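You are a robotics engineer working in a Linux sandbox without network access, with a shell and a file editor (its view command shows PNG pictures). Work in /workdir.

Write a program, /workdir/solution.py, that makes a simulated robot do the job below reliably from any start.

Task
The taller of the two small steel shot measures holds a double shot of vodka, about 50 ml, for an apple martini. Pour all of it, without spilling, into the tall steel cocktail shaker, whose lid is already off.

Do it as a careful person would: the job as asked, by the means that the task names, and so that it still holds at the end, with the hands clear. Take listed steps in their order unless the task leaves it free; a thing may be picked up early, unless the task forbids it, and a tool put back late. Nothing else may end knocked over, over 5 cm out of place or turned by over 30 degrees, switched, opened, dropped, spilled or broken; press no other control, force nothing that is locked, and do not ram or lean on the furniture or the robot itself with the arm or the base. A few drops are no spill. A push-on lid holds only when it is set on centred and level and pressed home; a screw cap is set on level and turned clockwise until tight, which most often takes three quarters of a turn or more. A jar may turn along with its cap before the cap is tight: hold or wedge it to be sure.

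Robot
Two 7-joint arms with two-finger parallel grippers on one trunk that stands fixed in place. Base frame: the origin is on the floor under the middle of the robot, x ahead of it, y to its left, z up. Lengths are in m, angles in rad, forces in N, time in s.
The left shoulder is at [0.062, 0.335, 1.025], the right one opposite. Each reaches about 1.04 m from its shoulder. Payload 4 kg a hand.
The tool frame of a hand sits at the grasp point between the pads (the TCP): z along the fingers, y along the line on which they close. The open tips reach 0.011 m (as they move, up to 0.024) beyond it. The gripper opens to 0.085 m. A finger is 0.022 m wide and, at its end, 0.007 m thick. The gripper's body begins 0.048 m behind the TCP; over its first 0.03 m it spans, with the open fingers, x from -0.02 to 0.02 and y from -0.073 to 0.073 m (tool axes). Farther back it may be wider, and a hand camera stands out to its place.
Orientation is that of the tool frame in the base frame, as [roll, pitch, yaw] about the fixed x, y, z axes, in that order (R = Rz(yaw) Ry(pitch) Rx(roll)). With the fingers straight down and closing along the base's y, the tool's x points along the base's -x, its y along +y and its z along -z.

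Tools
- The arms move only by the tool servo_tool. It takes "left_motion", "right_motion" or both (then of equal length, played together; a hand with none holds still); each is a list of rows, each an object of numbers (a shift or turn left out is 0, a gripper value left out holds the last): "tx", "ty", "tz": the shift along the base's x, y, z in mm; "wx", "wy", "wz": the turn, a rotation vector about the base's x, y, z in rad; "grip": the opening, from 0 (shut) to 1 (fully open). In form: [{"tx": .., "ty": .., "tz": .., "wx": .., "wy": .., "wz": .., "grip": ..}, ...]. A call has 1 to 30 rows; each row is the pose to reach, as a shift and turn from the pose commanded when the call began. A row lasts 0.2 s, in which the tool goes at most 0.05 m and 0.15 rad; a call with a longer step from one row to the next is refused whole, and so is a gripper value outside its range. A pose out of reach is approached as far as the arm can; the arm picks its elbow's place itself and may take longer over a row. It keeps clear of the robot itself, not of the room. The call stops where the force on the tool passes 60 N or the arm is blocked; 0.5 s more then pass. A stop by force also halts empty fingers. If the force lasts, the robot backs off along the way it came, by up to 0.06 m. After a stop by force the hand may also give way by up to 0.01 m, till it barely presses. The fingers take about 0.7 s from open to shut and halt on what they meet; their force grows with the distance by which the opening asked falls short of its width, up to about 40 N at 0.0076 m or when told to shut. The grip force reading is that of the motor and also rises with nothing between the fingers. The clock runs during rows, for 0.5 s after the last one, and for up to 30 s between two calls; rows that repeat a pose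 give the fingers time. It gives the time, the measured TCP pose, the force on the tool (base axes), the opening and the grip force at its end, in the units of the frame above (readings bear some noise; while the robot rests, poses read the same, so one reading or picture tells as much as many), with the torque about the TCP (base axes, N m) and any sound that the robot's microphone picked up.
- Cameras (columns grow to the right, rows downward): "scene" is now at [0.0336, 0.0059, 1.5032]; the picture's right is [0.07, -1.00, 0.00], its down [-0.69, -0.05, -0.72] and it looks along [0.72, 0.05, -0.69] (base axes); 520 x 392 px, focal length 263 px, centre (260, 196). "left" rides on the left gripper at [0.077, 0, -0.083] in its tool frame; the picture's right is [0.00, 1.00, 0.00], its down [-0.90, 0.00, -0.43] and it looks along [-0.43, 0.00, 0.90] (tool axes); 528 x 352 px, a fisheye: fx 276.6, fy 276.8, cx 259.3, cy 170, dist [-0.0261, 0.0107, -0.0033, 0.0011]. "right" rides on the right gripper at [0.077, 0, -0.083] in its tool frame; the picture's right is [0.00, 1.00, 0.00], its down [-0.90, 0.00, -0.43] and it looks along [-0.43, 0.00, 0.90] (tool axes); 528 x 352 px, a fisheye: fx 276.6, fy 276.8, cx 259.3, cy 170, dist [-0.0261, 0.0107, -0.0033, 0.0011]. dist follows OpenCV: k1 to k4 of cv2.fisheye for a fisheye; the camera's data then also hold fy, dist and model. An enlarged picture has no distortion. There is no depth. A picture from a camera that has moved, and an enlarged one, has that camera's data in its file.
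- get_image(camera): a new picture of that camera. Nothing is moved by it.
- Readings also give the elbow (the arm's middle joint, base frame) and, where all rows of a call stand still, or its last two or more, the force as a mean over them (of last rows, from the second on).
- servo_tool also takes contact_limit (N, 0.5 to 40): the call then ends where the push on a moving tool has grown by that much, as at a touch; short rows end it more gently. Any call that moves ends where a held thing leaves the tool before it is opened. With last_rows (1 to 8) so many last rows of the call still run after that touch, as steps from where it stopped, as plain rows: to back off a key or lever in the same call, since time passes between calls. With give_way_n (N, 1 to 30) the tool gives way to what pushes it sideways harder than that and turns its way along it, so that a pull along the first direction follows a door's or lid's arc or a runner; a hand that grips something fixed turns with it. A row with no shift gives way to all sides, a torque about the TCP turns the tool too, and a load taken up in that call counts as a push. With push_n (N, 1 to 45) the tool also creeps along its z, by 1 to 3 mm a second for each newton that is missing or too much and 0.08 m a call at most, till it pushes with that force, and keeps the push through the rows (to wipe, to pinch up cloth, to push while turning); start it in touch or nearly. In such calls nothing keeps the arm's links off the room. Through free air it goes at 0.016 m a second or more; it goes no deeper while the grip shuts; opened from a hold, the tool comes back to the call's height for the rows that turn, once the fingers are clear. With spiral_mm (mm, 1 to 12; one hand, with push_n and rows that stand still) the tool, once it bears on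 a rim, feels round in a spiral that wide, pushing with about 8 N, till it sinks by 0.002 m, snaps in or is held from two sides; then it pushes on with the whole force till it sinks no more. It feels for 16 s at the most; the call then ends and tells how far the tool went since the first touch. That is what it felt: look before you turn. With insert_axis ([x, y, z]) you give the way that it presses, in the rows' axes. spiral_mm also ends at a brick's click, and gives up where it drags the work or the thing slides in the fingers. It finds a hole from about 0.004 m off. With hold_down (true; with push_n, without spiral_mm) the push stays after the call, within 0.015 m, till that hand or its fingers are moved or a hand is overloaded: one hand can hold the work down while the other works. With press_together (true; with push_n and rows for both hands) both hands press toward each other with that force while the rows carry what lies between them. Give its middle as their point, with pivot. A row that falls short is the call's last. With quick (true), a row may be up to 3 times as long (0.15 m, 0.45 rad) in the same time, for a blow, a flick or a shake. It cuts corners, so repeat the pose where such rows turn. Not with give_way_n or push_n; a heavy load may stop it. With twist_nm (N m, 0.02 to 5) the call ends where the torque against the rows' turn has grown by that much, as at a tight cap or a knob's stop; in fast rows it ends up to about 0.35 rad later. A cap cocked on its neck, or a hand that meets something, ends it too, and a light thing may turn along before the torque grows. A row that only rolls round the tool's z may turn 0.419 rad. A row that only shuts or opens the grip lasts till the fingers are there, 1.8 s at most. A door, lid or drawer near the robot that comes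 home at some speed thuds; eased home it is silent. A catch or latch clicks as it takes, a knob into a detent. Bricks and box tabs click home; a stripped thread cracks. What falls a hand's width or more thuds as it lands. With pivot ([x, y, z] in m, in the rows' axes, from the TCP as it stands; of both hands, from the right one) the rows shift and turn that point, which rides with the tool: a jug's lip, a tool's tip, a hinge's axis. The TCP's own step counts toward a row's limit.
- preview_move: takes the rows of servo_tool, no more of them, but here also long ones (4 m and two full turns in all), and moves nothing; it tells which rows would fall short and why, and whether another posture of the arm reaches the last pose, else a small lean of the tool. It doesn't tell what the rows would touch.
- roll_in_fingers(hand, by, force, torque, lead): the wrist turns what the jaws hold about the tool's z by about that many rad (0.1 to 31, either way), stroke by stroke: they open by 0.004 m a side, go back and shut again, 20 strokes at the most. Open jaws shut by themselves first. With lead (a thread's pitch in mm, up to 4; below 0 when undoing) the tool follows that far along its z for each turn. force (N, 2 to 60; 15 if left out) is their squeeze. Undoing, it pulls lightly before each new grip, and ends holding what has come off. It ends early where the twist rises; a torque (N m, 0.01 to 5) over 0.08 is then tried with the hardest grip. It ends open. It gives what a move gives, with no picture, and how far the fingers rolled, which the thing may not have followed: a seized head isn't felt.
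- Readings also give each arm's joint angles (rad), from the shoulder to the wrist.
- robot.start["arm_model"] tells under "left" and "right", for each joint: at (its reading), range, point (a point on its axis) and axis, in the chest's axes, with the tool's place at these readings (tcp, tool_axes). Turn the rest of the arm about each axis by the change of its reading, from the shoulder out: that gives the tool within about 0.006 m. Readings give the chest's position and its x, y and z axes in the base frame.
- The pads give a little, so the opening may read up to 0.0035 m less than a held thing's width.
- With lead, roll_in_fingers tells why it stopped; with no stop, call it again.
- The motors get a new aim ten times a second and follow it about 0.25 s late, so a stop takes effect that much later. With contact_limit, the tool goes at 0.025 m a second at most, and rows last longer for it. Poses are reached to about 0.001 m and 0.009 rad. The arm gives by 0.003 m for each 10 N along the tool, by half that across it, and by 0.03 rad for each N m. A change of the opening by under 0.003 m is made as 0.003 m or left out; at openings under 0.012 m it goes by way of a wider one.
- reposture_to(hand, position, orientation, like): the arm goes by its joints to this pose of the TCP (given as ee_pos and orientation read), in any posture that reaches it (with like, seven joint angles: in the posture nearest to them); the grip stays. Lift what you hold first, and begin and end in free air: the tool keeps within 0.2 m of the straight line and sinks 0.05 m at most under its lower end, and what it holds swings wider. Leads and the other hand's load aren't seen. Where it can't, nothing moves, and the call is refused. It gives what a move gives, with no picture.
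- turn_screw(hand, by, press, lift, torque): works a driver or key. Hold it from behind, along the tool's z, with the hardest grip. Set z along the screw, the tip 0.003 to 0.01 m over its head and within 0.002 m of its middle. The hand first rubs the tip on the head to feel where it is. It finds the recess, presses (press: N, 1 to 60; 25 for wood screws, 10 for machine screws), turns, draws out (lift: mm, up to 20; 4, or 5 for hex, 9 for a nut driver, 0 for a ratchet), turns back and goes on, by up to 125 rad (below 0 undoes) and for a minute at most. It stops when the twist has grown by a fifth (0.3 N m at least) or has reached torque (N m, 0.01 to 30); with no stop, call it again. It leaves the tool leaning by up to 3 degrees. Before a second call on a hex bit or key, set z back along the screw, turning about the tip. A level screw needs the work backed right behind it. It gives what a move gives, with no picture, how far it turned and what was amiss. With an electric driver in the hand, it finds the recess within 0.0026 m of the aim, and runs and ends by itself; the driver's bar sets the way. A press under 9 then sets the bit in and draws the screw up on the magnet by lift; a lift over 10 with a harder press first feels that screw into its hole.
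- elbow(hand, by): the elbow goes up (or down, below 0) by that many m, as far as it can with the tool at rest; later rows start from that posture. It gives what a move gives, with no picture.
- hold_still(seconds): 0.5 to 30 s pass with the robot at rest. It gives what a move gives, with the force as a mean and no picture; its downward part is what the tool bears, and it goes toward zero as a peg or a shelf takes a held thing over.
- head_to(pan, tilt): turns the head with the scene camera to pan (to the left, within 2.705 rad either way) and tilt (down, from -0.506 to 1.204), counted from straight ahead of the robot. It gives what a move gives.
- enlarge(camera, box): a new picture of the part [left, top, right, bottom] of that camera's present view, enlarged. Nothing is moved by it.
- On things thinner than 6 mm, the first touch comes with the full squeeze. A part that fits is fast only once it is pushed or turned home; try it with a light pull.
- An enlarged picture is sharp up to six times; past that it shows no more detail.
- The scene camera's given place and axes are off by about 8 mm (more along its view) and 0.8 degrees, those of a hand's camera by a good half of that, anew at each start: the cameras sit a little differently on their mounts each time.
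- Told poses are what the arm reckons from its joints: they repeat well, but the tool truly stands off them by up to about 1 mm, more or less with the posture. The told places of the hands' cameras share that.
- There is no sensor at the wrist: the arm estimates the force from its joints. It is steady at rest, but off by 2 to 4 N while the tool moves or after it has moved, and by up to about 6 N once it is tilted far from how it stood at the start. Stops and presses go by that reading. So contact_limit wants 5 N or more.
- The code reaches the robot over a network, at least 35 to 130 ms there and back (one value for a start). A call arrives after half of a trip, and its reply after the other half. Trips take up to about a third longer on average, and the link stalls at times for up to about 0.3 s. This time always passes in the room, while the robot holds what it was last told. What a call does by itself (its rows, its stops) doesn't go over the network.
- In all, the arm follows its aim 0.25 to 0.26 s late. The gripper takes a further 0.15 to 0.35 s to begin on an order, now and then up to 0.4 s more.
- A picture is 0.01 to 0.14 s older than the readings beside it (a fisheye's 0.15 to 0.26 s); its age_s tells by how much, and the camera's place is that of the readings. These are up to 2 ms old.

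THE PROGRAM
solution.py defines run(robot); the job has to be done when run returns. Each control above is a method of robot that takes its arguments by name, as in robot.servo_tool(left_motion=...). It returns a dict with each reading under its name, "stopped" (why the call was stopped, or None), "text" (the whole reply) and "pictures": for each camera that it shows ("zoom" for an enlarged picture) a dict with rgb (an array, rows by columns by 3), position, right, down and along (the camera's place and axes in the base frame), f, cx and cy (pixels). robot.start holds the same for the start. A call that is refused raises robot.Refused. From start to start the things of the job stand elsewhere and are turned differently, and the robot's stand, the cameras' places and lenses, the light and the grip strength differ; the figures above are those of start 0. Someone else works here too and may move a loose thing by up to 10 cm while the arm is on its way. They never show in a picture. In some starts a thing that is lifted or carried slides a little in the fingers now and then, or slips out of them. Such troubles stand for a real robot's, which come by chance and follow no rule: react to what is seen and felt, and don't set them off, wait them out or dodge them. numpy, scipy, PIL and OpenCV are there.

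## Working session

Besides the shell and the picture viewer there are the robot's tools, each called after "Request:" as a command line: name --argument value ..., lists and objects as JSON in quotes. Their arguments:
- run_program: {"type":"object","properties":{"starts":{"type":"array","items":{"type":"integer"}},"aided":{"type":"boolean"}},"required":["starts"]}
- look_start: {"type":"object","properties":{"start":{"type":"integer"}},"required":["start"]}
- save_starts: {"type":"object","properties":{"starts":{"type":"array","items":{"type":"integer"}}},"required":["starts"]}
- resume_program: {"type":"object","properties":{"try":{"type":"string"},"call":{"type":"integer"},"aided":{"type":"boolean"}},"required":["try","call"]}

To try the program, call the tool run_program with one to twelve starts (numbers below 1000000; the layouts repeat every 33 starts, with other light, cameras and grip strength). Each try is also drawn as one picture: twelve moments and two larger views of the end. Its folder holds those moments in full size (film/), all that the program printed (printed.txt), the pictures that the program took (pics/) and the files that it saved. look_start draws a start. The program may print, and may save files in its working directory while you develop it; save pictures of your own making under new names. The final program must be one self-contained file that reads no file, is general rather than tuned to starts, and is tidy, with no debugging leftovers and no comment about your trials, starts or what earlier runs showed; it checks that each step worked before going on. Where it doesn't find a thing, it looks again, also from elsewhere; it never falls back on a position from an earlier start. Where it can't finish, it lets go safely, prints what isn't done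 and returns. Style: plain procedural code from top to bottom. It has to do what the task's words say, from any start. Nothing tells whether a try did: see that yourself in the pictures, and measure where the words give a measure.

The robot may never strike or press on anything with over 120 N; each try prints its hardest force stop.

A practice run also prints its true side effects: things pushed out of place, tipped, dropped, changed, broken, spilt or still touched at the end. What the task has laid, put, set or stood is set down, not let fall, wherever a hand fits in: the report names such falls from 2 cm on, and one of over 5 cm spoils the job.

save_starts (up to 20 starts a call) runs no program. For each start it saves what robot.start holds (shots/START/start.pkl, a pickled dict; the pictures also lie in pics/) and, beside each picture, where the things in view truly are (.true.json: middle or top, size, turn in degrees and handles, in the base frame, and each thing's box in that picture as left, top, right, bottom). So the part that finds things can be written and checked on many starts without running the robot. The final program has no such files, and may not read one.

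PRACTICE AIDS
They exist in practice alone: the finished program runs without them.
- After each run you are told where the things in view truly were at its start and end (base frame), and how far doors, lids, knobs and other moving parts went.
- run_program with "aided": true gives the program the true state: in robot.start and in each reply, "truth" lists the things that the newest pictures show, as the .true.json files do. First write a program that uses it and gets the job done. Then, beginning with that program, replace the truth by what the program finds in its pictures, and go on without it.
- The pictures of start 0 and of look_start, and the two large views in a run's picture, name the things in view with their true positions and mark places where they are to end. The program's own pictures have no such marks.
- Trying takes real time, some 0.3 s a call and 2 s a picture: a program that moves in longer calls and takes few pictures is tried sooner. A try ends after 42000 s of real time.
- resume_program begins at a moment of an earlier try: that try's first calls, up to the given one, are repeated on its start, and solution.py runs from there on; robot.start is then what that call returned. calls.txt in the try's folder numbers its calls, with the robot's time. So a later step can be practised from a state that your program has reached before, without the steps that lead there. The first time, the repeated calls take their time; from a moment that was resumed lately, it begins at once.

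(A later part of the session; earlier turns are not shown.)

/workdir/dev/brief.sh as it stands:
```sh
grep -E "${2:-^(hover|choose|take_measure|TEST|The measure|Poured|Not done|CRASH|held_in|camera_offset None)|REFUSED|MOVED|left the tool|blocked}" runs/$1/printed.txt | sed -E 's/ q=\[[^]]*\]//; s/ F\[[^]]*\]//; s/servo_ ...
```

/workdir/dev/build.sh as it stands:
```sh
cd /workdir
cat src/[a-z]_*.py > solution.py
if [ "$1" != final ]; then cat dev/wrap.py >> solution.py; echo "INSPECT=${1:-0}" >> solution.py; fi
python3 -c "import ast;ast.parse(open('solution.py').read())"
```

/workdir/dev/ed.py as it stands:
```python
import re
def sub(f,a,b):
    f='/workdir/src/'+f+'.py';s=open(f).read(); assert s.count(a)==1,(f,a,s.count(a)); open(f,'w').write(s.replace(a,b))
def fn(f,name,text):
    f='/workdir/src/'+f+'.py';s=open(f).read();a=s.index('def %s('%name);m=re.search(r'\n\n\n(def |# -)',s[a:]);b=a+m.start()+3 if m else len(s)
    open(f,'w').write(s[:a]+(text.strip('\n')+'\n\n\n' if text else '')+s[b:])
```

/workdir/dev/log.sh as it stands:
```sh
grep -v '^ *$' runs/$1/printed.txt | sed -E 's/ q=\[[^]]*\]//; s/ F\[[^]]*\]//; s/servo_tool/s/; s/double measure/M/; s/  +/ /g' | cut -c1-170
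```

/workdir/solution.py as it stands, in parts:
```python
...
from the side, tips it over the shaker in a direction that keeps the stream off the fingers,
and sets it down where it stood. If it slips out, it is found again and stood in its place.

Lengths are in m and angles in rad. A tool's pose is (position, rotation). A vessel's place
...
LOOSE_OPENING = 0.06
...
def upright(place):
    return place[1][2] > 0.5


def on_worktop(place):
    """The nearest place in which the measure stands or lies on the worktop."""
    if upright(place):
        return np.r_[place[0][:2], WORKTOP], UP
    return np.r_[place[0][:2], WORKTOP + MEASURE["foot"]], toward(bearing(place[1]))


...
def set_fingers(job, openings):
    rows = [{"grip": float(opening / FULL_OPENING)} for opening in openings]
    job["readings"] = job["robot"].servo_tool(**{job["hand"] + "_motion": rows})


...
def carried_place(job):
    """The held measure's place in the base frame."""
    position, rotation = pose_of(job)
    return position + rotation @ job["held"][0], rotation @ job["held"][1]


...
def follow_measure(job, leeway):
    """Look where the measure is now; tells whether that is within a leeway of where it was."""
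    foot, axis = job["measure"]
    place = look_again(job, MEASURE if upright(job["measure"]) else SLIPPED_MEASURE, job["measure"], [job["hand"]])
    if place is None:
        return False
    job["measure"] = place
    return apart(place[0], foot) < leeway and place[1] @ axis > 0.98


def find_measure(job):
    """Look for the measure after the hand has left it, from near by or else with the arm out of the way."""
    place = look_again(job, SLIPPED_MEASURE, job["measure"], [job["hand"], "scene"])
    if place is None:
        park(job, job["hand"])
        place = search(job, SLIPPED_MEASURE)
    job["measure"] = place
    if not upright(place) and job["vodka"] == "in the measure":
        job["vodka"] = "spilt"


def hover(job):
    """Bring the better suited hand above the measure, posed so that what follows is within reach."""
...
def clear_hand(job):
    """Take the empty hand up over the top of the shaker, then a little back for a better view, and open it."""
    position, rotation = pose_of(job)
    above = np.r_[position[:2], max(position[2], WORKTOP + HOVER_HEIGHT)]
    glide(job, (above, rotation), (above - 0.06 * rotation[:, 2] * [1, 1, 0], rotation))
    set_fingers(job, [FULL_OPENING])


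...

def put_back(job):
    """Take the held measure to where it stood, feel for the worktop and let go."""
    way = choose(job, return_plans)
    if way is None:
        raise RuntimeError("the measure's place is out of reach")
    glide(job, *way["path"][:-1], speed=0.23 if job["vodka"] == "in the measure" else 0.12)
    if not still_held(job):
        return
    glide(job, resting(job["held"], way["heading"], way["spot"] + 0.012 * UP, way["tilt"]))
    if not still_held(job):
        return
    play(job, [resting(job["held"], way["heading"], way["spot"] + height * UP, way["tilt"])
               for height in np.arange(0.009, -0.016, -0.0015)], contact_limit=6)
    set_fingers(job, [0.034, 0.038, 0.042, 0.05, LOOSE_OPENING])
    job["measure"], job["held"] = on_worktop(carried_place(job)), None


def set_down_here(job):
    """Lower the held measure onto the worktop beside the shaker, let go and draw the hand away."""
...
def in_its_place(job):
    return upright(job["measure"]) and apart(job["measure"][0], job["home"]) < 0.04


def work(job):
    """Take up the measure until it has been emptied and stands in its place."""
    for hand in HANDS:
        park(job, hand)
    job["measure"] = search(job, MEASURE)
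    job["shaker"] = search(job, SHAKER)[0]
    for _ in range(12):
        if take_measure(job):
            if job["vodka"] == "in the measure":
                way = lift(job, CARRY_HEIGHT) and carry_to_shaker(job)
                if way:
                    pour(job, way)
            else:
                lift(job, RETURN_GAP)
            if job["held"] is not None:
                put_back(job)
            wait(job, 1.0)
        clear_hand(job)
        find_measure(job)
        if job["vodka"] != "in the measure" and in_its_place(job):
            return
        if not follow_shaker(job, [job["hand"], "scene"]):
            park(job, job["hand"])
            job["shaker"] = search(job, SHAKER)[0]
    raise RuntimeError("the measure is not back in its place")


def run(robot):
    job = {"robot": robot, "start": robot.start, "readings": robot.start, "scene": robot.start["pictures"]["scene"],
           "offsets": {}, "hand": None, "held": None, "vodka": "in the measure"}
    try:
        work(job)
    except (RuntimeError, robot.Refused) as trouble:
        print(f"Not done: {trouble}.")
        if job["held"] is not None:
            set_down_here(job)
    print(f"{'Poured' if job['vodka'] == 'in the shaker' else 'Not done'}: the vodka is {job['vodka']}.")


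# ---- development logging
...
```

```bash
cd /workdir; for s in 70 79 20 3 10 100 104 106 112 121 126 127; do echo -n "$s: "; bash dev/brief.sh 024_start$s; done; bash dev/log.sh 024_start127 | sed -n '/take_measure/,$p' | head -75
```

```text
70: hover right cost 5.46 head 26 pitch 20|take_measure True|choose h: -10, lip: 55 cost 4.1|choose h: 97, tilt: 0 cost 1.1|Poured: the vodka is in the shaker.|
79: hover right cost 4.81 head 63 pitch 20|take_measure True|choose h: 8, lip: 40 cost 2.7|choose h: 80, tilt: 0 cost 0.0|Poured: the vodka is in the shaker.|
20: hover right cost 5.48 head 28 pitch 20|take_measure True|choose h: 6, lip: 55 cost 4.1|choose h: 27, tilt: 0 cost 1.0|Poured: the vodka is in the shaker.|
3: hover right cost 5.32 head 28 pitch 20|take_measure True|choose h: 14, lip: 40 cost 3.9|choose h: 51, tilt: 0 cost 1.1|Poured: the vodka is in the shaker.|
10: hover left cost 4.35 head -46 pitch 20|take_measure True|choose h: -66, lip: -40 cost 2.9|choose h: -42, tilt: 0 cost 0.0|Poured: the vodka is in the shaker.|
100: hover right cost 4.07 head -53 pitch 20|take_measure True|choose h: -73, lip: -40 cost 2.8|choose h: -75, tilt: 0 cost 0.0|Poured: the vodka is in the shaker.|
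104: hover right cost 5.02 head 66 pitch 20|take_measure True|choose h: 27, lip: 40 cost 2.7|choose h: 89, tilt: 0 cost 0.0|Poured: the vodka is in the shaker.|
106: hover right cost 5.94 head 57 pitch 20|take_measure True|choose h: -10, lip: 40 cost 2.7|choose h: 81, tilt: 0 cost 0.1|Poured: the vodka is in the shaker.|
112: hover right cost 4.81 head 65 pitch 20|take_measure True|choose h: 9, lip: 40 cost 2.7|choose h: 92, tilt: 0 cost 0.0|Poured: the vodka is in the shaker.|
121: #17 reposture_to REFUSED it found no way there; nothing moved|hover right cost 5.58 head -74 pitch 32|take_measure True|choose h: -45, lip: -40 cost 3.6|choose h: -92, lip: -40 cost 2.9|choose h: -56, tilt: 0 cost 1.2|Poured: the vodka is in the shaker.|
126: hover right cost 6.41 head -97 pitch 32|take_measure True|choose h: -83, lip: -40 cost 3.5|choose h: -102, tilt: 0 cost 0.1|#49 s[23] t=98.0 right [0.416, -0.4405, 1.007] open 0.0269 cup [-43.4 -21.1 58.6] tilt 90 stopped in row 18 (right hand): the hel|The measure slipped out of the fingers.|#55 reposture_to REFUSED it found no way there; nothing moved|hover right cost 0.12 head 105 pitch 125|take_measure True|choose h: 102, tilt: 0 cost 0.1|#78 s[25] t=159.3 right [0.4074, -0.4334, 1.0046] open 0.0264 cup [28.3 7. 64. ] tilt 89 stopped in row 10 (right hand): the held|The measure slipped out of the fingers.|hover right cost 0.11 head 107 pitch 110|take_measure True|choose h: 90, tilt: 0 cost 0.1|Poured: the vodka is in the shaker.|
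127: hover right cost 4.48 head -56 pitch 20|take_measure True|choose h: -68, tilt: 0 cost 0.0|hover right cost 4.48 head -55 pitch 20|take_measure True|#57 s[18] t=107.5 right [0.5647, -0.3989, 1.0345] open 0.0267 cup [-69.9 2.5 31.7] tilt 0 stopped in row 9 (right hand): the held|The measure slipped out of the fingers.|hover right cost 4.48 head -56 pitch 20|take_measure True|choose h: -114, lip: -40 cost 3.2|choose h: -92, tilt: 0 cost 0.0|Poured: the vodka is in the shaker.|
take_measure True
 #27 s[18] t=65.7 right [0.564, -0.3985, 1.1214] open 0.0360 cup [-39.1 0.4 22.5] tilt 1 
still_held c [-39.9 0. 23.3] tilt 0.2
 #29 preview every row is in reach
choose {'heading': -68, 'tilt': 0} cost 0.0
 #30 s[7] t=68.5 right [0.565, -0.3973, 1.0441] open 0.0360 cup [-38.7 0.9 22.6] tilt 1 
still_held c [-39.9 0. 23.3] tilt 0.2
 #32 s[3] t=70.2 right [0.5645, -0.3981, 1.0157] open 0.0360 cup [-39.1 0.5 23.2] tilt 1 
still_held c [-39.9 0. 23.3] tilt 0.2
 #34 s[17] t=73.6 right [0.5656, -0.3979, 1.0026] open 0.0360 cup [-39.1 0.9 23. ] tilt 1 stopped in row 11 (right hand): the force on the tool changed by as much as was 
 #35 s[5] t=75.6 right [0.5658, -0.3977, 1.0028] open 0.0604 cup [-39.2 0.3 23.5] tilt 0 
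put_back None
 #36 hold_still[0] t=77.2 right [0.5658, -0.3978, 1.0027] open 0.0604 cup [-39.1 0.3 23.4] tilt 0 
 #37 s[9] t=79.6 right [0.544, -0.3451, 1.1553] open 0.0604 cup [-163.6 0.6 128.5] tilt 0 
 #38 s[1] t=81.0 right [0.5441, -0.3454, 1.1548] open 0.0851 cup [-163.2 0.4 128. ] tilt 0 
vessels_in #39 M [0.95, 0.95, 0.35]
seen_at right M [ 0.5698 -0.4058] err [0.8 0.2]
vessels_in #40 shaker [0.76, 0.76, 0.16]
seen_at right shaker [ 0.4027 -0.8141] err [ 1.7 -5.1]
 #41 reposture_to[0] t=89.0 right [0.5318, -0.3504, 1.1552] open 0.0851 cup [-162.2 1.2 130.6] tilt 0 
 #42 preview every row is in reach
hover right cost 4.48 head -55 pitch 20
vessels_in #43 M [0.95, 0.95, 0.34]
seen_at right M [ 0.5696 -0.4052] err [0.6 0.8]
 #44 s[5] t=91.1 right [0.5344, -0.3541, 1.0827] open 0.0851 cup [-95.9 1. 101.2] tilt 0 
vessels_in #45 M [0.93, 0.93, 0.13]
seen_at right M [ 0.5692 -0.4059] err [0.2 0.1]
 #46 s[6] t=93.2 right [0.5363, -0.3589, 0.9932] open 0.0851 cup [-13.6 -0.3 65.9] tilt 0 
vessels_in #47 M [0.94, 0.94, 0.36]
seen_at right M [ 0.5691 -0.4055] err [0.1 0.5]
 #48 s[5] t=95.3 right [0.5646, -0.3996, 0.9637] open 0.0851 cup [-2.7 0. 9.2] tilt 0 
vessels_in #49 M [0.94, 0.94, 0.19]
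seen_at right M [ 0.5688 -0.405 ] err [-0.2 1. ]
 #50 s[3] t=97.6 right [0.5646, -0.3993, 0.9639] open 0.0472 cup [-2.8 0.2 9.5] tilt 0 
 #51 s[1] t=98.9 right [0.5646, -0.3993, 0.9639] open 0.0432 cup [-2.8 0.2 9.5] tilt 0 
 #52 s[1] t=100.2 right [0.5646, -0.3993, 0.9639] open 0.0403 cup [-2.8 0.2 9.5] tilt 0 
 #53 s[1] t=101.5 right [0.5646, -0.3993, 0.9639] open 0.0373 cup [-3.1 -0.4 8.8] tilt 0 
 #54 s[1] t=102.8 right [0.5645, -0.3993, 0.964] open 0.0370 cup [-3.2 -0.5 8.9] tilt 0 
 #55 s[1] t=103.9 right [0.5645, -0.3992, 0.964] open 0.0370 cup [-3.1 -0.4 8.9] tilt 0 
 #56 s[1] t=105.2 right [0.5645, -0.3992, 0.964] open 0.0370 cup [-3.1 -0.4 8.9] tilt 0 
take_measure True
 #57 s[18] t=107.5 right [0.5647, -0.3989, 1.0345] open 0.0267 cup [-69.9 2.5 31.7] tilt 0 stopped in row 9 (right hand): the held thing left the tool; the commanded pose
The measure slipped out of the fingers.
still_held False
 #58 hold_still[0] t=109.1 right [0.5647, -0.3989, 1.0345] open 0.0267 cup [-69.9 2.5 31.6] tilt 0 
 #59 s[8] t=111.3 right [0.5323, -0.3521, 1.155] open 0.0267 cup [-163.7 2.6 126.2] tilt 0 
 #60 s[1] t=112.9 right [0.5324, -0.3523, 1.155] open 0.0851 cup [-163.8 2.4 126. ] tilt 0 
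vessels_in #61 M [0.95, 0.65, 0.29]
seen_at right M [ 0.5676 -0.4052] err [ 1.6 -0.2]
vessels_in #62 shaker [0.78, 0.78, 0.19]
seen_at right shaker [ 0.4028 -0.8142] err [ 1.8 -5.2]
 #63 reposture_to[0] t=120.6 right [0.5298, -0.3506, 1.1549] open 0.0851 cup [-162.7 1.2 128.7] tilt 0 
 #64 preview every row is in reach
hover right cost 4.48 head -56 pitch 20
vessels_in #65 M [0.95, 0.95, 0.23]
seen_at right M [ 0.5672 -0.4053] err [ 1.2 -0.3]
 #66 s[5] t=122.6 right [0.5318, -0.3538, 1.0823] open 0.0851 cup [-95.9 0.8 100.2] tilt 0 
vessels_in #67 M [0.93, 0.93, 0.14]
seen_at right M [ 0.5667 -0.4053] err [ 0.7 -0.3]
 #68 s[6] t=124.8 right [0.5338, -0.358, 0.9941] open 0.0851 cup [-14.4 -0. 65.9] tilt 0 
vessels_in #69 M [0.92, 0.92, 0.29]
seen_at right M [ 0.5663 -0.4049] err [0.3 0.1]
 #70 s[5] t=126.7 right [0.5625, -0.3981, 0.9639] open 0.0851 cup [-2.9 1. 9.2] tilt 0 
vessels_in #71 M [0.95, 0.95, 0.32]
seen_at right M [ 0.5659 -0.4053] err [-0.1 -0.3]
 #72 s[1] t=127.8 right [0.5616, -0.3988, 0.9638] open 0.0851 cup [-2.9 -0.1 9.1] tilt 0 
vessels_in #73 M [0.95, 0.95, 0.25]
seen_at right M [ 0.5662 -0.4056] err [ 0.2 -0.6]
 #74 s[3] t=130.3 right [0.5616, -0.3987, 0.9638] open 0.0465 cup [-2.8 -0.1 9.2] tilt 0 
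 #75 s[1] t=131.6 right [0.5616, -0.3987, 0.9638] open 0.0432 cup [-2.8 -0.1 9.2] tilt 0 
 #76 s[1] t=133.0 right [0.5616, -0.3987, 0.9638] open 0.0403 cup [-2.8 -0.1 9.2] tilt 0 
 #77 s[1] t=134.3 right [0.5616, -0.3987, 0.9638] open 0.0373 cup [-2.8 -0.1 9.2] tilt 0 
 #78 s[1] t=135.6 right [0.5616, -0.3987, 0.9638] open 0.0370 cup [-2.8 -0.1 9.2] tilt 0 
 #79 s[1] t=136.6 right [0.562, -0.3997, 0.9639] open 0.0370 cup [-2.8 -0.5 9.6] tilt 0 
 #80 s[1] t=137.9 right [0.5617, -0.3996, 0.9639] open 0.0370 cup [-2.9 0.1 9.3] tilt 0 
```

```bash
cd /workdir; python3 - <<'EOF'
exec(open('/workdir/dev/ed.py').read())
sub('g_job','''    job["measure"] = place
    if not upright(place) and job["vodka"] == "in the measure":
        job["vodka"] = "spilt"
''','''    if not upright(place) and job["vodka"] == "in the measure":
        job["vodka"] = "spilt"
        job.setdefault("home", job["measure"][0])
    job["measure"] = place
''')
sub('g_job','''def put_back(job):''','''def let_go(job):
    set_fingers(job, [0.034, 0.038, 0.042, 0.05, LOOSE_OPENING])
    job["measure"], job["held"] = on_worktop(carried_place(job)), None


def put_back(job):''')
sub('g_job','''contact_limit=6)
    set_fingers(job, [0.034, 0.038, 0.042, 0.05, LOOSE_OPENING])
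    job["measure"], job["held"] = on_worktop(carried_place(job)), None
''','''contact_limit=6)
    let_go(job)
''')
sub('g_job','''        set_fingers(job, [0.034, 0.038, 0.042, 0.05, LOOSE_OPENING])
        clear_hand(job)''','''        let_go(job)
        clear_hand(job)''')
sub('g_job','raise RuntimeError("the measure is not back in its place")','raise RuntimeError("the hand gets no lasting hold on the measure")')
sub('g_job','''        print(f"Not done: {trouble}.")
        if job["held"] is not None:
            set_down_here(job)
''','''        print(f"Not done: {trouble}.")
        if job["held"] is not None:
            set_down_here(job)
        if "home" in job and not in_its_place(job):
            print("Not done: the measure doesn't stand in its place.")
''')
sub('a_head','''and sets it down where it stood. If it slips out, it is found again and stood in its place.
''','''and sets it down where it stood. If it slides far in the fingers, it is put back and gripped
anew; if it slips out, it is found again and taken up from there.
''')
EOF
bash dev/build.sh final && python3 dev/check.py; wc -l solution.py; awk 'length>120' solution.py; grep -nE "truth|pickle|open\(|INSPECT|TEST|print\(" solution.py; sed -n '/^def firmly_held/,$p' solution.py
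```

```text
unused ['run']
1110 solution.py
840:        print("The measure slipped out of the fingers.")
1105:        print(f"Not done: {trouble}.")
1109:            print("Not done: the measure doesn't stand in its place.")
1110:    print(f"{'Poured' if job['vodka'] == 'in the shaker' else 'Not done'}: the vodka is {job['vodka']}.")
def firmly_held(job):
    """Whether the measure is in the fingers and hasn't slid so far that it is unsafe to go on."""
    if not still_held(job):
        return False
    foot, axis = job["held"]
    return (GRIP_AHEAD * UP - foot) @ axis < GRIP_HEIGHT + MOST_SLIDE


# ---------------------------------------------------------------- the job

def follow_shaker(job, cameras):
    """Look where the shaker stands now; tells whether it was seen."""
    place = look_again(job, SHAKER, (job["shaker"], UP), cameras)
    if place is not None:
        job["shaker"] = place[0]
    return place is not None


def follow_measure(job, leeway):
    """Look where the measure is now; tells whether that is within a leeway of where it was."""
    foot, axis = job["measure"]
    place = look_again(job, MEASURE if upright(job["measure"]) else SLIPPED_MEASURE, job["measure"], [job["hand"]])
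    if place is None:
        return False
    job["measure"] = place
    return apart(place[0], foot) < leeway and place[1] @ axis > 0.98


def find_measure(job):
    """Look for the measure after the hand has left it, from near by or else with the arm out of the way."""
    place = look_again(job, SLIPPED_MEASURE, job["measure"], [job["hand"], "scene"])
    if place is None:
        park(job, job["hand"])
        place = search(job, SLIPPED_MEASURE)
    if not upright(place) and job["vodka"] == "in the measure":
        job["vodka"] = "spilt"
        job.setdefault("home", job["measure"][0])
    job["measure"] = place


def hover(job):
    """Bring the better suited hand above the measure, posed so that what follows is within reach."""
    start = job["start"]
    for plan in whole_plans(job)[:8]:
        hand = plan["hand"]
        if job["hand"] not in (None, hand):
            park(job, job["hand"])
        job["hand"] = hand
        if np.abs(plan["joints"] - job["readings"][hand + "_joint angles"]).max() > 0.8:
            fold(job, hand, bearing(plan["path"][0][0] - shoulder_of(start, hand)))
        if take_posture(job, hand, plan["joints"]):
            if any(reachable(job, plan["path"] + way["path"]) for way in plan["onward"][:4]):
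                return plan
    raise RuntimeError("neither arm can take the measure in a way that serves")


def clear_hand(job):
    """Take the empty hand up over the top of the shaker, then a little back for a better view, and open it."""
    position, rotation = pose_of(job)
    above = np.r_[position[:2], max(position[2], WORKTOP + HOVER_HEIGHT)]
    glide(job, (above, rotation), (above - 0.06 * rotation[:, 2] * [1, 1, 0], rotation))
    set_fingers(job, [FULL_OPENING])


def reach_around(job, plan):
    """Bring the open fingers round the measure, looking at every stage; False if things have moved."""
    balls = hand_balls(FULL_OPENING)
    calibrate(job)
    if not follow_measure(job, 0.05):
        return False
    for stage, part in ((0, 0.45), (0, 1), (1, 1)):
        if apart(job["shaker"], pose_of(job)[0]) < 0.35:
            follow_shaker(job, [job["hand"], "scene"])
        poses = approach_poses(job["measure"], plan["heading"], plan["pitch"])
        target = part_way(poses[stage], poses[stage + 1], part)
        way = [part_way(pose_of(job), target, share) for share in (0.25, 0.5, 0.75, 1)]
        if min(hand_gap(pose, balls, job["shaker"]) for pose in way) < 0.004 or not glide(job, target):
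            return False
        calibrate(job)
        if not follow_measure(job, 0.02):
            return False
    for _ in range(2):
        target = approach_poses(job["measure"], plan["heading"], plan["pitch"])[2]
        if np.all(np.abs((target[0] - pose_of(job)[0]) @ target[1]) < [0.003, 0.0008, 0.003]):
            break
        if not (glide(job, target) and follow_measure(job, 0.005)):
            return False
    return True


def take_measure(job):
    """Close the fingers on the measure, in small steps so as not to jolt it; tells whether they hold it."""
    if not reach_around(job, hover(job)):
        return False
    width = 2 * MEASURE["foot"]
    set_fingers(job, width + np.array([0.035, 0.022, 0.0099]))
    for step in (0.0066, 0.0033, 0.0, -0.0033, -0.0066, -0.0099):
        set_fingers(job, [width + step])
    if not feels_measure(job):
        set_fingers(job, [FULL_OPENING])
        return False
    job["held"] = gripped(pose_of(job), job["measure"])
    job.setdefault("home", np.r_[job["measure"][0][:2], WORKTOP])
    return True


def lift(job, height):
    """Raise the measure gently, straight up; tells whether it came along and is firmly held."""
    position, rotation = pose_of(job)
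    arrived = glide(job, (position + height * UP, rotation), speed=0.045)
    return firmly_held(job) and arrived


def choose(job, planner):
    """The best of a planner's ways that the arm can reach from where it is, or None."""
    joints = np.array(job["readings"][job["hand"] + "_joint angles"])
    for way in planner(job, job["hand"], joints, pose_of(job), job["held"])[:16]:
        if reachable(job, way["path"]):
            return way
    return None


def carry_to_shaker(job):
    """See the shaker from close by and bring the measure over its mouth; gives the way to pour, or None."""
    hand = job["hand"]
    follow_shaker(job, [camera for camera in (hand, "scene") if in_sight(job, camera, SHAKER, (job["shaker"], UP))])
    for _ in range(5):
        way = choose(job, pour_plans)
        if way is None:
            return None
        expected = job["shaker"]
        glide(job, waiting_pose(job["held"], way["heading"], way["lip"], expected))
        if not firmly_held(job):
            return None
        if not follow_shaker(job, [hand]):
            position, rotation = pose_of(job)
            glide(job, (position - 0.1 * rotation[:, 2], rotation))
            if not (firmly_held(job) and follow_shaker(job, [hand, "scene"])):
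                return None
        elif apart(job["shaker"], expected) < 0.05:
            arrived = glide(job, pouring_pose(job["held"], way["heading"], way["lip"], job["shaker"], 0))
            if not firmly_held(job):
                return None
            # The hand now hides a shaker that stands in its place.
            seen = seen_near(job, hand, SHAKER, (job["shaker"], UP), 0.1)
            if seen and apart(seen[0], job["shaker"]) > 0.012:
                job["shaker"] = seen[0]
            elif arrived:
                return way
    return None


def tilt_of(job):
    return np.arccos(np.clip(carried_place(job)[1][2], -1, 1))


def tilt_through(job, way, first, last):
    """Bring the measure over the shaker and take it from one tilt to another."""
    tilts = np.linspace(first, last, int(abs(last - first) / 0.07) + 2)
    poses = [pouring_pose(job["held"], way["heading"], way["lip"], job["shaker"], tilt) for tilt in tilts]
    return play(job, paced([pose_of(job), poses[0]]) + paced(poses))


def pour(job, way):
    """Tip the measure out, let it drain, see that it hangs mouth down over the shaker, and right it."""
    tilt = 0
    for _ in range(3):
        tilt_through(job, way, tilt, FULL_TILT)
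        wait(job, 2.5)
        if not still_held(job):
            job["vodka"] = "spilt"
            return
        tilt = tilt_of(job)
        if tilt > EMPTY_TILT:
            job["vodka"] = "in the shaker"
            break
    tilt_through(job, way, tilt, 0)
    still_held(job)


def let_go(job):
    set_fingers(job, [0.034, 0.038, 0.042, 0.05, LOOSE_OPENING])
    job["measure"], job["held"] = on_worktop(carried_place(job)), None


def put_back(job):
    """Take the held measure to where it stood, feel for the worktop and let go."""
    way = choose(job, return_plans)
    if way is None:
        raise RuntimeError("the measure's place is out of reach")
    glide(job, *way["path"][:-1], speed=0.23 if job["vodka"] == "in the measure" else 0.12)
    if not still_held(job):
        return
    glide(job, resting(job["held"], way["heading"], way["spot"] + 0.012 * UP, way["tilt"]))
    if not still_held(job):
        return
    play(job, [resting(job["held"], way["heading"], way["spot"] + height * UP, way["tilt"])
               for height in np.arange(0.009, -0.016, -0.0015)], contact_limit=6)
    let_go(job)


def set_down_here(job):
    """Lower the held measure onto the worktop beside the shaker, let go and draw the hand away."""
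    position, rotation = pose_of(job)
    balls, away = hand_balls(LOOSE_OPENING, job["held"]), unit(job["home"] - job["shaker"])
    drop = worktop_gap((position, rotation), balls) * UP
    while min(hand_gap((position - part * drop, rotation), balls, job["shaker"]) for part in (0.3, 0.6, 1)) < 0.01:
        position = position + 0.01 * away
    if glide(job, (position, rotation)):
        play(job, paced([pose_of(job), (position - drop - 0.025 * UP, rotation)], 0.025), contact_limit=6)
        let_go(job)
        clear_hand(job)


def in_its_place(job):
    return upright(job["measure"]) and apart(job["measure"][0], job["home"]) < 0.04


def work(job):
    """Take up the measure until it has been emptied and stands in its place."""
    for hand in HANDS:
        park(job, hand)
    job["measure"] = search(job, MEASURE)
    job["shaker"] = search(job, SHAKER)[0]
    for _ in range(12):
        if take_measure(job):
            if job["vodka"] == "in the measure":
                way = lift(job, CARRY_HEIGHT) and carry_to_shaker(job)
                if way:
                    pour(job, way)
            else:
                lift(job, RETURN_GAP)
            if job["held"] is not None:
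                put_back(job)
            wait(job, 1.0)
        clear_hand(job)
        find_measure(job)
        if job["vodka"] != "in the measure" and in_its_place(job):
            return
        if not follow_shaker(job, [job["hand"], "scene"]):
            park(job, job["hand"])
            job["shaker"] = search(job, SHAKER)[0]
    raise RuntimeError("the hand gets no lasting hold on the measure")


def run(robot):
    job = {"robot": robot, "start": robot.start, "readings": robot.start, "scene": robot.start["pictures"]["scene"],
           "offsets": {}, "hand": None, "held": None, "vodka": "in the measure"}
    try:
        work(job)
    except (RuntimeError, robot.Refused) as trouble:
        print(f"Not done: {trouble}.")
        if job["held"] is not None:
            set_down_here(job)
        if "home" in job and not in_its_place(job):
            print("Not done: the measure doesn't stand in its place.")
    print(f"{'Poured' if job['vodka'] == 'in the shaker' else 'Not done'}: the vodka is {job['vodka']}.")
```

```bash
cd /workdir; bash dev/log.sh 024_start121 | sed -n '1,24p;/take_measure/,/^pour/p'
```

```text
 #1 reposture_to[0] t=8.6 left [0.4171, 0.3369, 1.2412] open 0.0851 
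 #2 reposture_to[0] t=12.0 left [0.0856, 0.6862, 1.2414] open 0.0851 
 #3 reposture_to[0] t=20.2 right [0.0506, -0.6873, 1.2409] open 0.0851 
 #4 head_to[0] t=21.4 left [0.0867, 0.6863, 1.2412] open 0.0851 
vessels_in #5 M [0.81, 0.6, 0.57]
vessels_in #6 M [0.91, 0.91, 0.18]
seen_at scene M [ 0.3936 -0.3797] err [ 3.6 -0.7]
vessels_in #7 shaker [0.47, 0.46, 0.43]
vessels_in #8 shaker [0.26, 0.24, 0.22]
seen_at scene shaker None
vessels_in #9 shaker [0.22, 0.22, 0.18]
seen_at scene shaker None
vessels_in #10 shaker [0.3, 0.26, 0.25]
seen_at scene shaker None
 #11 head_to[0] t=25.6 left [0.0867, 0.6863, 1.2412] open 0.0851 
vessels_in #12 shaker [0.38, 0.29, 0.28]
 #13 head_to[0] t=28.2 left [0.0867, 0.6863, 1.2412] open 0.0851 
vessels_in #14 shaker [0.93, 0.92, 0.5]
vessels_in #15 shaker [0.85, 0.85, 0.21]
seen_at scene shaker [ 0.4017 -0.8731] err [-0.3 -4.1]
 #16 reposture_to[0] t=39.8 right [0.4163, -0.3102, 1.2413] open 0.0851 cup [-84.2 66.2 272.4] tilt 0 
 #17 reposture_to REFUSED it found no way there; nothing moved
 #18 reposture_to[0] t=42.4 right [0.4168, -0.3182, 1.2413] open 0.0851 cup [-82.6 59. 272.7] tilt 0 
 #19 reposture_to[0] t=53.6 right [0.3771, -0.322, 1.1553] open 0.0851 cup [-136.3 3.8 154.1] tilt 0 
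take_measure True
 #36 s[18] t=74.7 right [0.3874, -0.3729, 1.1223] open 0.0363 cup [-4.2 -0.1 8.9] tilt 0 
still_held c [-3.1 0. 9.4] tilt 0.4
 #38 preview every row is in reach
choose {'heading': -45, 'lip': -40} cost 3.6
 #39 s[13] t=79.0 right [0.3987, -0.769, 1.1226] open 0.0363 cup [-5. -0.3 10.1] tilt 1 
still_held c [-5.6 0.7 10. ] tilt 0.3
vessels_in #41 shaker [0.86, 0.86, 0.0]
seen_at right shaker [ 0.4009 -0.8707] err [-1.1 -1.7]
 #42 s[6] t=81.5 right [0.3967, -0.8605, 1.1226] open 0.0363 cup [-5.3 -0.6 9.7] tilt 2 
still_held c [-4.8 -0.3 8.9] tilt 2.1
vessels_in #44 shaker [0.64, 0.23, 0.22]
vessels_in #45 shaker [0.82, 0.0, 0.0]
seen_at right shaker [ 0.4331 -0.895 ] err [ 31.1 -26. ]
 #46 preview every row is in reach
choose {'heading': -92, 'lip': -40} cost 2.9
 #47 s[10] t=85.8 right [0.5065, -0.8219, 1.1237] open 0.0363 cup [-6.1 -0.7 10.2] tilt 0 
still_held c [-4.8 -0.3 8.9] tilt 0.2
vessels_in #49 shaker [0.84, 0.16, 0.07]
seen_at right shaker [ 0.3997 -0.8694] err [-2.3 -0.4]
 #50 s[6] t=88.5 right [0.4031, -0.8599, 1.1241] open 0.0363 cup [-5.5 -0.1 9.9] tilt 1 
still_held c [-4.8 -0.3 8.9] tilt 0.2
vessels_in #52 shaker [0.17, 0.15, 0.0]
 #53 s[25] t=95.0 right [0.414, -0.8855, 1.1066] open 0.0361 cup [-3.6 1.5 10.3] tilt 119 
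 #54 hold_still[0] t=98.2 right [0.4139, -0.8857, 1.1067] open 0.0361 cup [-3. 0.9 10.2] tilt 119 
still_held c [-5. 0.4 10.3] tilt 119.2
 #56 s[26] t=104.5 right [0.4048, -0.8582, 1.1235] open 0.0361 cup [-10.5 -0.4 14.9] tilt 2 
still_held c [-8.5 0.1 12.3] tilt 3.2
pour None
```

Request:
run_program --starts '[210,211,212,213,214,215,216,217,218,219,220,221]'

```text
start 210: the program ran to its end; ended at 96 s after 56 calls; force stops 0; side effects: none; picture: runs/025_start210/film.png
truly, at the start (base frame, m): double shot measure middle [0.72, -0.022, 0.958], turned -118.0 degrees; cocktail shaker middle [0.931, -0.016, 0.988], turned 173.0 degrees
truly, at the end (base frame, m): double shot measure middle [0.72, -0.022, 0.958], turned -123.0 degrees; cocktail shaker middle [0.931, -0.016, 0.988], turned 173.0 degrees; lemon half middle [0.359, 0.751, 0.932], turned 95.0 degrees; bar spoon middle [0.92, 0.198, 0.932], turned -50.0 degrees; measuring teaspoon middle [0.717, 0.343, 0.923], turned -36.0 degrees; side plate middle [0.392, 0.76, 0.93], turned -45.0 degrees
Poured: the vodka is in the shaker.

start 211: the program ran to its end; ended at 327 s after 161 calls; force stops 0; side effects: none; picture: runs/025_start211/film.png
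truly, at the start (base frame, m): double shot measure middle [0.536, -0.153, 0.958], turned 9.0 degrees; cocktail shaker middle [0.539, -0.73, 0.988], turned 124.0 degrees; lemon half middle [0.685, 0.327, 0.932], turned 50.0 degrees; side plate middle [0.715, 0.31, 0.93], turned -90.0 degrees; lemon half middle [0.715, 0.275, 0.932], turned -90.0 degrees; lemon half middle [0.745, 0.327, 0.932], turned -20.0 degrees
truly, at the end (base frame, m): double shot measure middle [0.536, -0.152, 0.958], turned -109.0 degrees; cocktail shaker middle [0.539, -0.73, 0.988], turned 124.0 degrees; measuring jug middle [0.72, -0.027, 0.974], turned -78.0 degrees; measuring teaspoon middle [0.649, -0.215, 0.923], turned -81.0 degrees; measuring tablespoon middle [0.732, -0.224, 0.925], turned -86.0 degrees; single shot measure middle [0.835, -0.225, 0.933], turned -100.0 degrees
The measure slipped out of the fingers.
Poured: the vodka is in the shaker.

start 212: the program ran to its end; ended at 105 s after 60 calls; force stops 0; side effects: none; picture: runs/025_start212/film.png
truly, at the start (base frame, m): double shot measure middle [0.555, 0.296, 0.958], turned -108.0 degrees; cocktail shaker middle [0.728, -0.028, 0.988], turned -170.0 degrees
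truly, at the end (base frame, m): double shot measure middle [0.556, 0.298, 0.958], turned -104.0 degrees; cocktail shaker middle [0.728, -0.028, 0.988], turned -170.0 degrees; measuring teaspoon middle [0.646, 0.343, 0.923], turned -36.0 degrees; measuring tablespoon middle [0.711, 0.395, 0.925], turned -41.0 degrees; measuring jug middle [0.564, 0.525, 0.974], turned -33.0 degrees; lemon half middle [0.288, 0.751, 0.932], turned 95.0 degrees; bar spoon middle [0.849, 0.198, 0.932], turned -50.0 degrees; single shot measure middle [0.785, 0.467, 0.933], turned -55.0 degrees; side plate middle [0.322, 0.76, 0.93], turned -45.0 degrees; lemon half middle [0.346, 0.736, 0.932], turned -45.0 degrees; lemon half middle [0.331, 0.793, 0.932], turned 25.0 degrees
Poured: the vodka is in the shaker.

start 213: the program ran to its end; ended at 101 s after 57 calls; force stops 0; side effects: none; picture: runs/025_start213/film.png
truly, at the start (base frame, m): double shot measure middle [0.67, 0.148, 0.958], turned -88.0 degrees; cocktail shaker middle [0.878, -0.085, 0.988], turned -22.0 degrees
truly, at the end (base frame, m): double shot measure middle [0.671, 0.149, 0.958], turned -82.0 degrees; cocktail shaker middle [0.878, -0.085, 0.988], turned -23.0 degrees; measuring teaspoon middle [0.717, 0.272, 0.923], turned -36.0 degrees; measuring tablespoon middle [0.782, 0.324, 0.925], turned -41.0 degrees; bar spoon middle [0.92, 0.127, 0.932], turned -50.0 degrees; measuring jug middle [0.634, 0.455, 0.974], turned -33.0 degrees; lemon half middle [0.359, 0.681, 0.932], turned 95.0 degrees; single shot measure middle [0.856, 0.396, 0.933], turned -55.0 degrees; side plate middle [0.392, 0.689, 0.93], turned -45.0 degrees; lemon half middle [0.401, 0.723, 0.932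], turned 25.0 degrees
Poured: the vodka is in the shaker.

start 214: the program ran to its end; ended at 102 s after 62 calls; force stops 0; side effects: none; picture: runs/025_start214/film.png
truly, at the start (base frame, m): double shot measure middle [0.61, 0.217, 0.958], turned 103.0 degrees; cocktail shaker middle [0.739, -0.153, 0.988], turned -129.0 degrees
truly, at the end (base frame, m): double shot measure middle [0.61, 0.217, 0.958], turned 117.0 degrees; cocktail shaker middle [0.739, -0.153, 0.988], turned -129.0 degrees; measuring teaspoon middle [0.646, 0.343, 0.923], turned -36.0 degrees; bar spoon middle [0.849, 0.198, 0.932], turned -50.0 degrees; measuring tablespoon middle [0.711, 0.395, 0.925], turned -41.0 degrees; lemon half middle [0.288, 0.751, 0.932], turned 95.0 degrees; side plate middle [0.322, 0.76, 0.93], turned -45.0 degrees; lemon half middle [0.346, 0.736, 0.932], turned -45.0 degrees; lemon half middle [0.331, 0.793, 0.932], turned 25.0 degrees; measuring jug middle [0.564, 0.525, 0.974], turned -33.0 degrees; single shot measure middle [0.785, 0.467, 0.933], turned -55.0 degrees
Poured: the vodka is in the shaker.

start 215: the program ran to its end; ended at 94 s after 54 calls; force stops 0; side effects: none; picture: runs/025_start215/film.png
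truly, at the start (base frame, m): double shot measure middle [0.652, 0.006, 0.958], turned 139.0 degrees; cocktail shaker middle [0.793, -0.043, 0.988], turned -155.0 degrees
truly, at the end (base frame, m): double shot measure middle [0.652, 0.004, 0.958], turned 150.0 degrees; cocktail shaker middle [0.793, -0.043, 0.988], turned -155.0 degrees; lemon half middle [0.324, 0.716, 0.932], turned 95.0 degrees; measuring teaspoon middle [0.682, 0.307, 0.923], turned -36.0 degrees; bar spoon middle [0.884, 0.162, 0.932], turned -50.0 degrees; side plate middle [0.357, 0.725, 0.93], turned -45.0 degrees; lemon half middle [0.366, 0.758, 0.932], turned 25.0 degrees; lemon half middle [0.381, 0.7, 0.932], turned -45.0 degrees
Poured: the vodka is in the shaker.

start 216: the program ran to its end; ended at 101 s after 58 calls; force stops 0; side effects: none; picture: runs/025_start216/film.png
truly, at the start (base frame, m): double shot measure middle [0.57, 0.218, 0.958], turned -173.0 degrees; cocktail shaker middle [0.738, -0.074, 0.988], turned 37.0 degrees
truly, at the end (base frame, m): double shot measure middle [0.57, 0.219, 0.958], turned -159.0 degrees; cocktail shaker middle [0.738, -0.074, 0.988], turned 37.0 degrees; measuring teaspoon middle [0.682, 0.307, 0.923], turned -36.0 degrees; measuring tablespoon middle [0.747, 0.36, 0.925], turned -41.0 degrees; measuring jug middle [0.599, 0.49, 0.974], turned -33.0 degrees; bar spoon middle [0.884, 0.162, 0.932], turned -50.0 degrees; lemon half middle [0.324, 0.716, 0.932], turned 95.0 degrees; side plate middle [0.357, 0.725, 0.93], turned -45.0 degrees; lemon half middle [0.366, 0.758, 0.932], turned 25.0 degrees; lemon half middle [0.381, 0.7, 0.932], turned -45.0 degrees; single shot measure middle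 [0.82, 0.431, 0.933], turned -55.0 degrees
Poured: the vodka is in the shaker.

start 217: the program ran to its end; ended at 129 s after 89 calls; force stops 0; side effects: none; picture: runs/025_start217/film.png
truly, at the start (base frame, m): double shot measure middle [0.646, 0.252, 0.958], turned -138.0 degrees; cocktail shaker middle [0.723, 0.093, 0.988], turned 166.0 degrees
truly, at the end (base frame, m): double shot measure middle [0.646, 0.254, 0.958], turned -137.0 degrees; cocktail shaker middle [0.723, 0.093, 0.988], turned 166.0 degrees; measuring teaspoon middle [0.717, 0.272, 0.923], turned -36.0 degrees; measuring jug middle [0.634, 0.455, 0.974], turned -33.0 degrees; measuring tablespoon middle [0.782, 0.324, 0.925], turned -41.0 degrees; single shot measure middle [0.856, 0.396, 0.933], turned -55.0 degrees; bar spoon middle [0.92, 0.127, 0.932], turned -50.0 degrees
truly, parts that move: syrup pump slides from 0 (shut) to 20 (open) mm: -0 at the start, -0 to -0 on the way, -0 at the end
Poured: the vodka is in the shaker.

start 218: the program ran to its end; ended at 255 s after 155 calls; force stops 0; side effects: spilled 47 ml or g; something was spilt; picture: runs/025_start218/film.png
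truly, at the start (base frame, m): double shot measure middle [0.594, 0.089, 0.958], turned -107.0 degrees; cocktail shaker middle [0.899, -0.064, 0.988], turned 98.0 degrees
truly, at the end (base frame, m): double shot measure middle [0.595, 0.09, 0.958], turned -43.0 degrees; cocktail shaker middle [0.899, -0.064, 0.988], turned 98.0 degrees; measuring teaspoon middle [0.646, 0.343, 0.923], turned -36.0 degrees; lemon half middle [0.288, 0.751, 0.932], turned 95.0 degrees; bar spoon middle [0.849, 0.198, 0.932], turned -50.0 degrees; side plate middle [0.322, 0.76, 0.93], turned -45.0 degrees; lemon half middle [0.346, 0.736, 0.932], turned -45.0 degrees; lemon half middle [0.331, 0.793, 0.932], turned 25.0 degrees; measuring tablespoon middle [0.711, 0.395, 0.925], turned -41.0 degrees
The measure slipped out of the fingers.
The measure slipped out of the fingers.
The measure slipped out of the fingers.
Not done: the vodka is spilt.

start 219: the program ran to its end; ended at 95 s after 56 calls; force stops 0; side effects: none; picture: runs/025_start219/film.png
truly, at the start (base frame, m): double shot measure middle [0.708, -0.087, 0.958], turned -92.0 degrees; cocktail shaker middle [0.804, -0.155, 0.988], turned -79.0 degrees
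truly, at the end (base frame, m): double shot measure middle [0.709, -0.087, 0.958], turned -92.0 degrees; cocktail shaker middle [0.804, -0.155, 0.988], turned -79.0 degrees; lemon half middle [0.359, 0.681, 0.932], turned 95.0 degrees; bar spoon middle [0.92, 0.127, 0.932], turned -50.0 degrees; measuring teaspoon middle [0.717, 0.272, 0.923], turned -36.0 degrees; side plate middle [0.392, 0.689, 0.93], turned -45.0 degrees; lemon half middle [0.401, 0.723, 0.932], turned 25.0 degrees
Poured: the vodka is in the shaker.

start 220: the program ran to its end; ended at 106 s after 51 calls; force stops 0; side effects: none; picture: runs/025_start220/film.png
truly, at the start (base frame, m): double shot measure middle [0.39, -0.379, 0.958], turned -55.0 degrees; cocktail shaker middle [0.402, -0.869, 0.988], turned 149.0 degrees; lemon half middle [0.685, 0.227, 0.932], turned 50.0 degrees; side plate middle [0.715, 0.21, 0.93], turned -90.0 degrees; lemon half middle [0.745, 0.227, 0.932], turned -20.0 degrees; lemon half middle [0.715, 0.175, 0.932], turned -90.0 degrees
truly, at the end (base frame, m): double shot measure middle [0.389, -0.379, 0.958], turned -85.0 degrees; cocktail shaker middle [0.402, -0.869, 0.988], turned 149.0 degrees; measuring teaspoon middle [0.649, -0.315, 0.923], turned -81.0 degrees; measuring tablespoon middle [0.732, -0.324, 0.925], turned -86.0 degrees; bar spoon middle [0.69, -0.561, 0.932], turned -95.0 degrees; measuring jug middle [0.72, -0.127, 0.974], turned -78.0 degrees
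Poured: the vodka is in the shaker.

start 221: the program ran to its end; ended at 96 s after 51 calls; force stops 0; side effects: none; picture: runs/025_start221/film.png
truly, at the start (base frame, m): double shot measure middle [0.564, 0.166, 0.958], turned 150.0 degrees; cocktail shaker middle [0.912, -0.047, 0.988], turned -34.0 degrees
truly, at the end (base frame, m): double shot measure middle [0.565, 0.168, 0.958], turned 157.0 degrees; cocktail shaker middle [0.912, -0.047, 0.988], turned -34.0 degrees; measuring teaspoon middle [0.682, 0.307, 0.923], turned -36.0 degrees; lemon half middle [0.324, 0.716, 0.932], turned 95.0 degrees; measuring tablespoon middle [0.747, 0.36, 0.925], turned -41.0 degrees; measuring jug middle [0.599, 0.49, 0.974], turned -33.0 degrees; side plate middle [0.357, 0.725, 0.93], turned -45.0 degrees; lemon half middle [0.366, 0.758, 0.932], turned 25.0 degrees; lemon half middle [0.381, 0.7, 0.932], turned -45.0 degrees; bar spoon middle [0.884, 0.162, 0.932], turned -50.0 degrees
Poured: the vodka is in the shaker.
```

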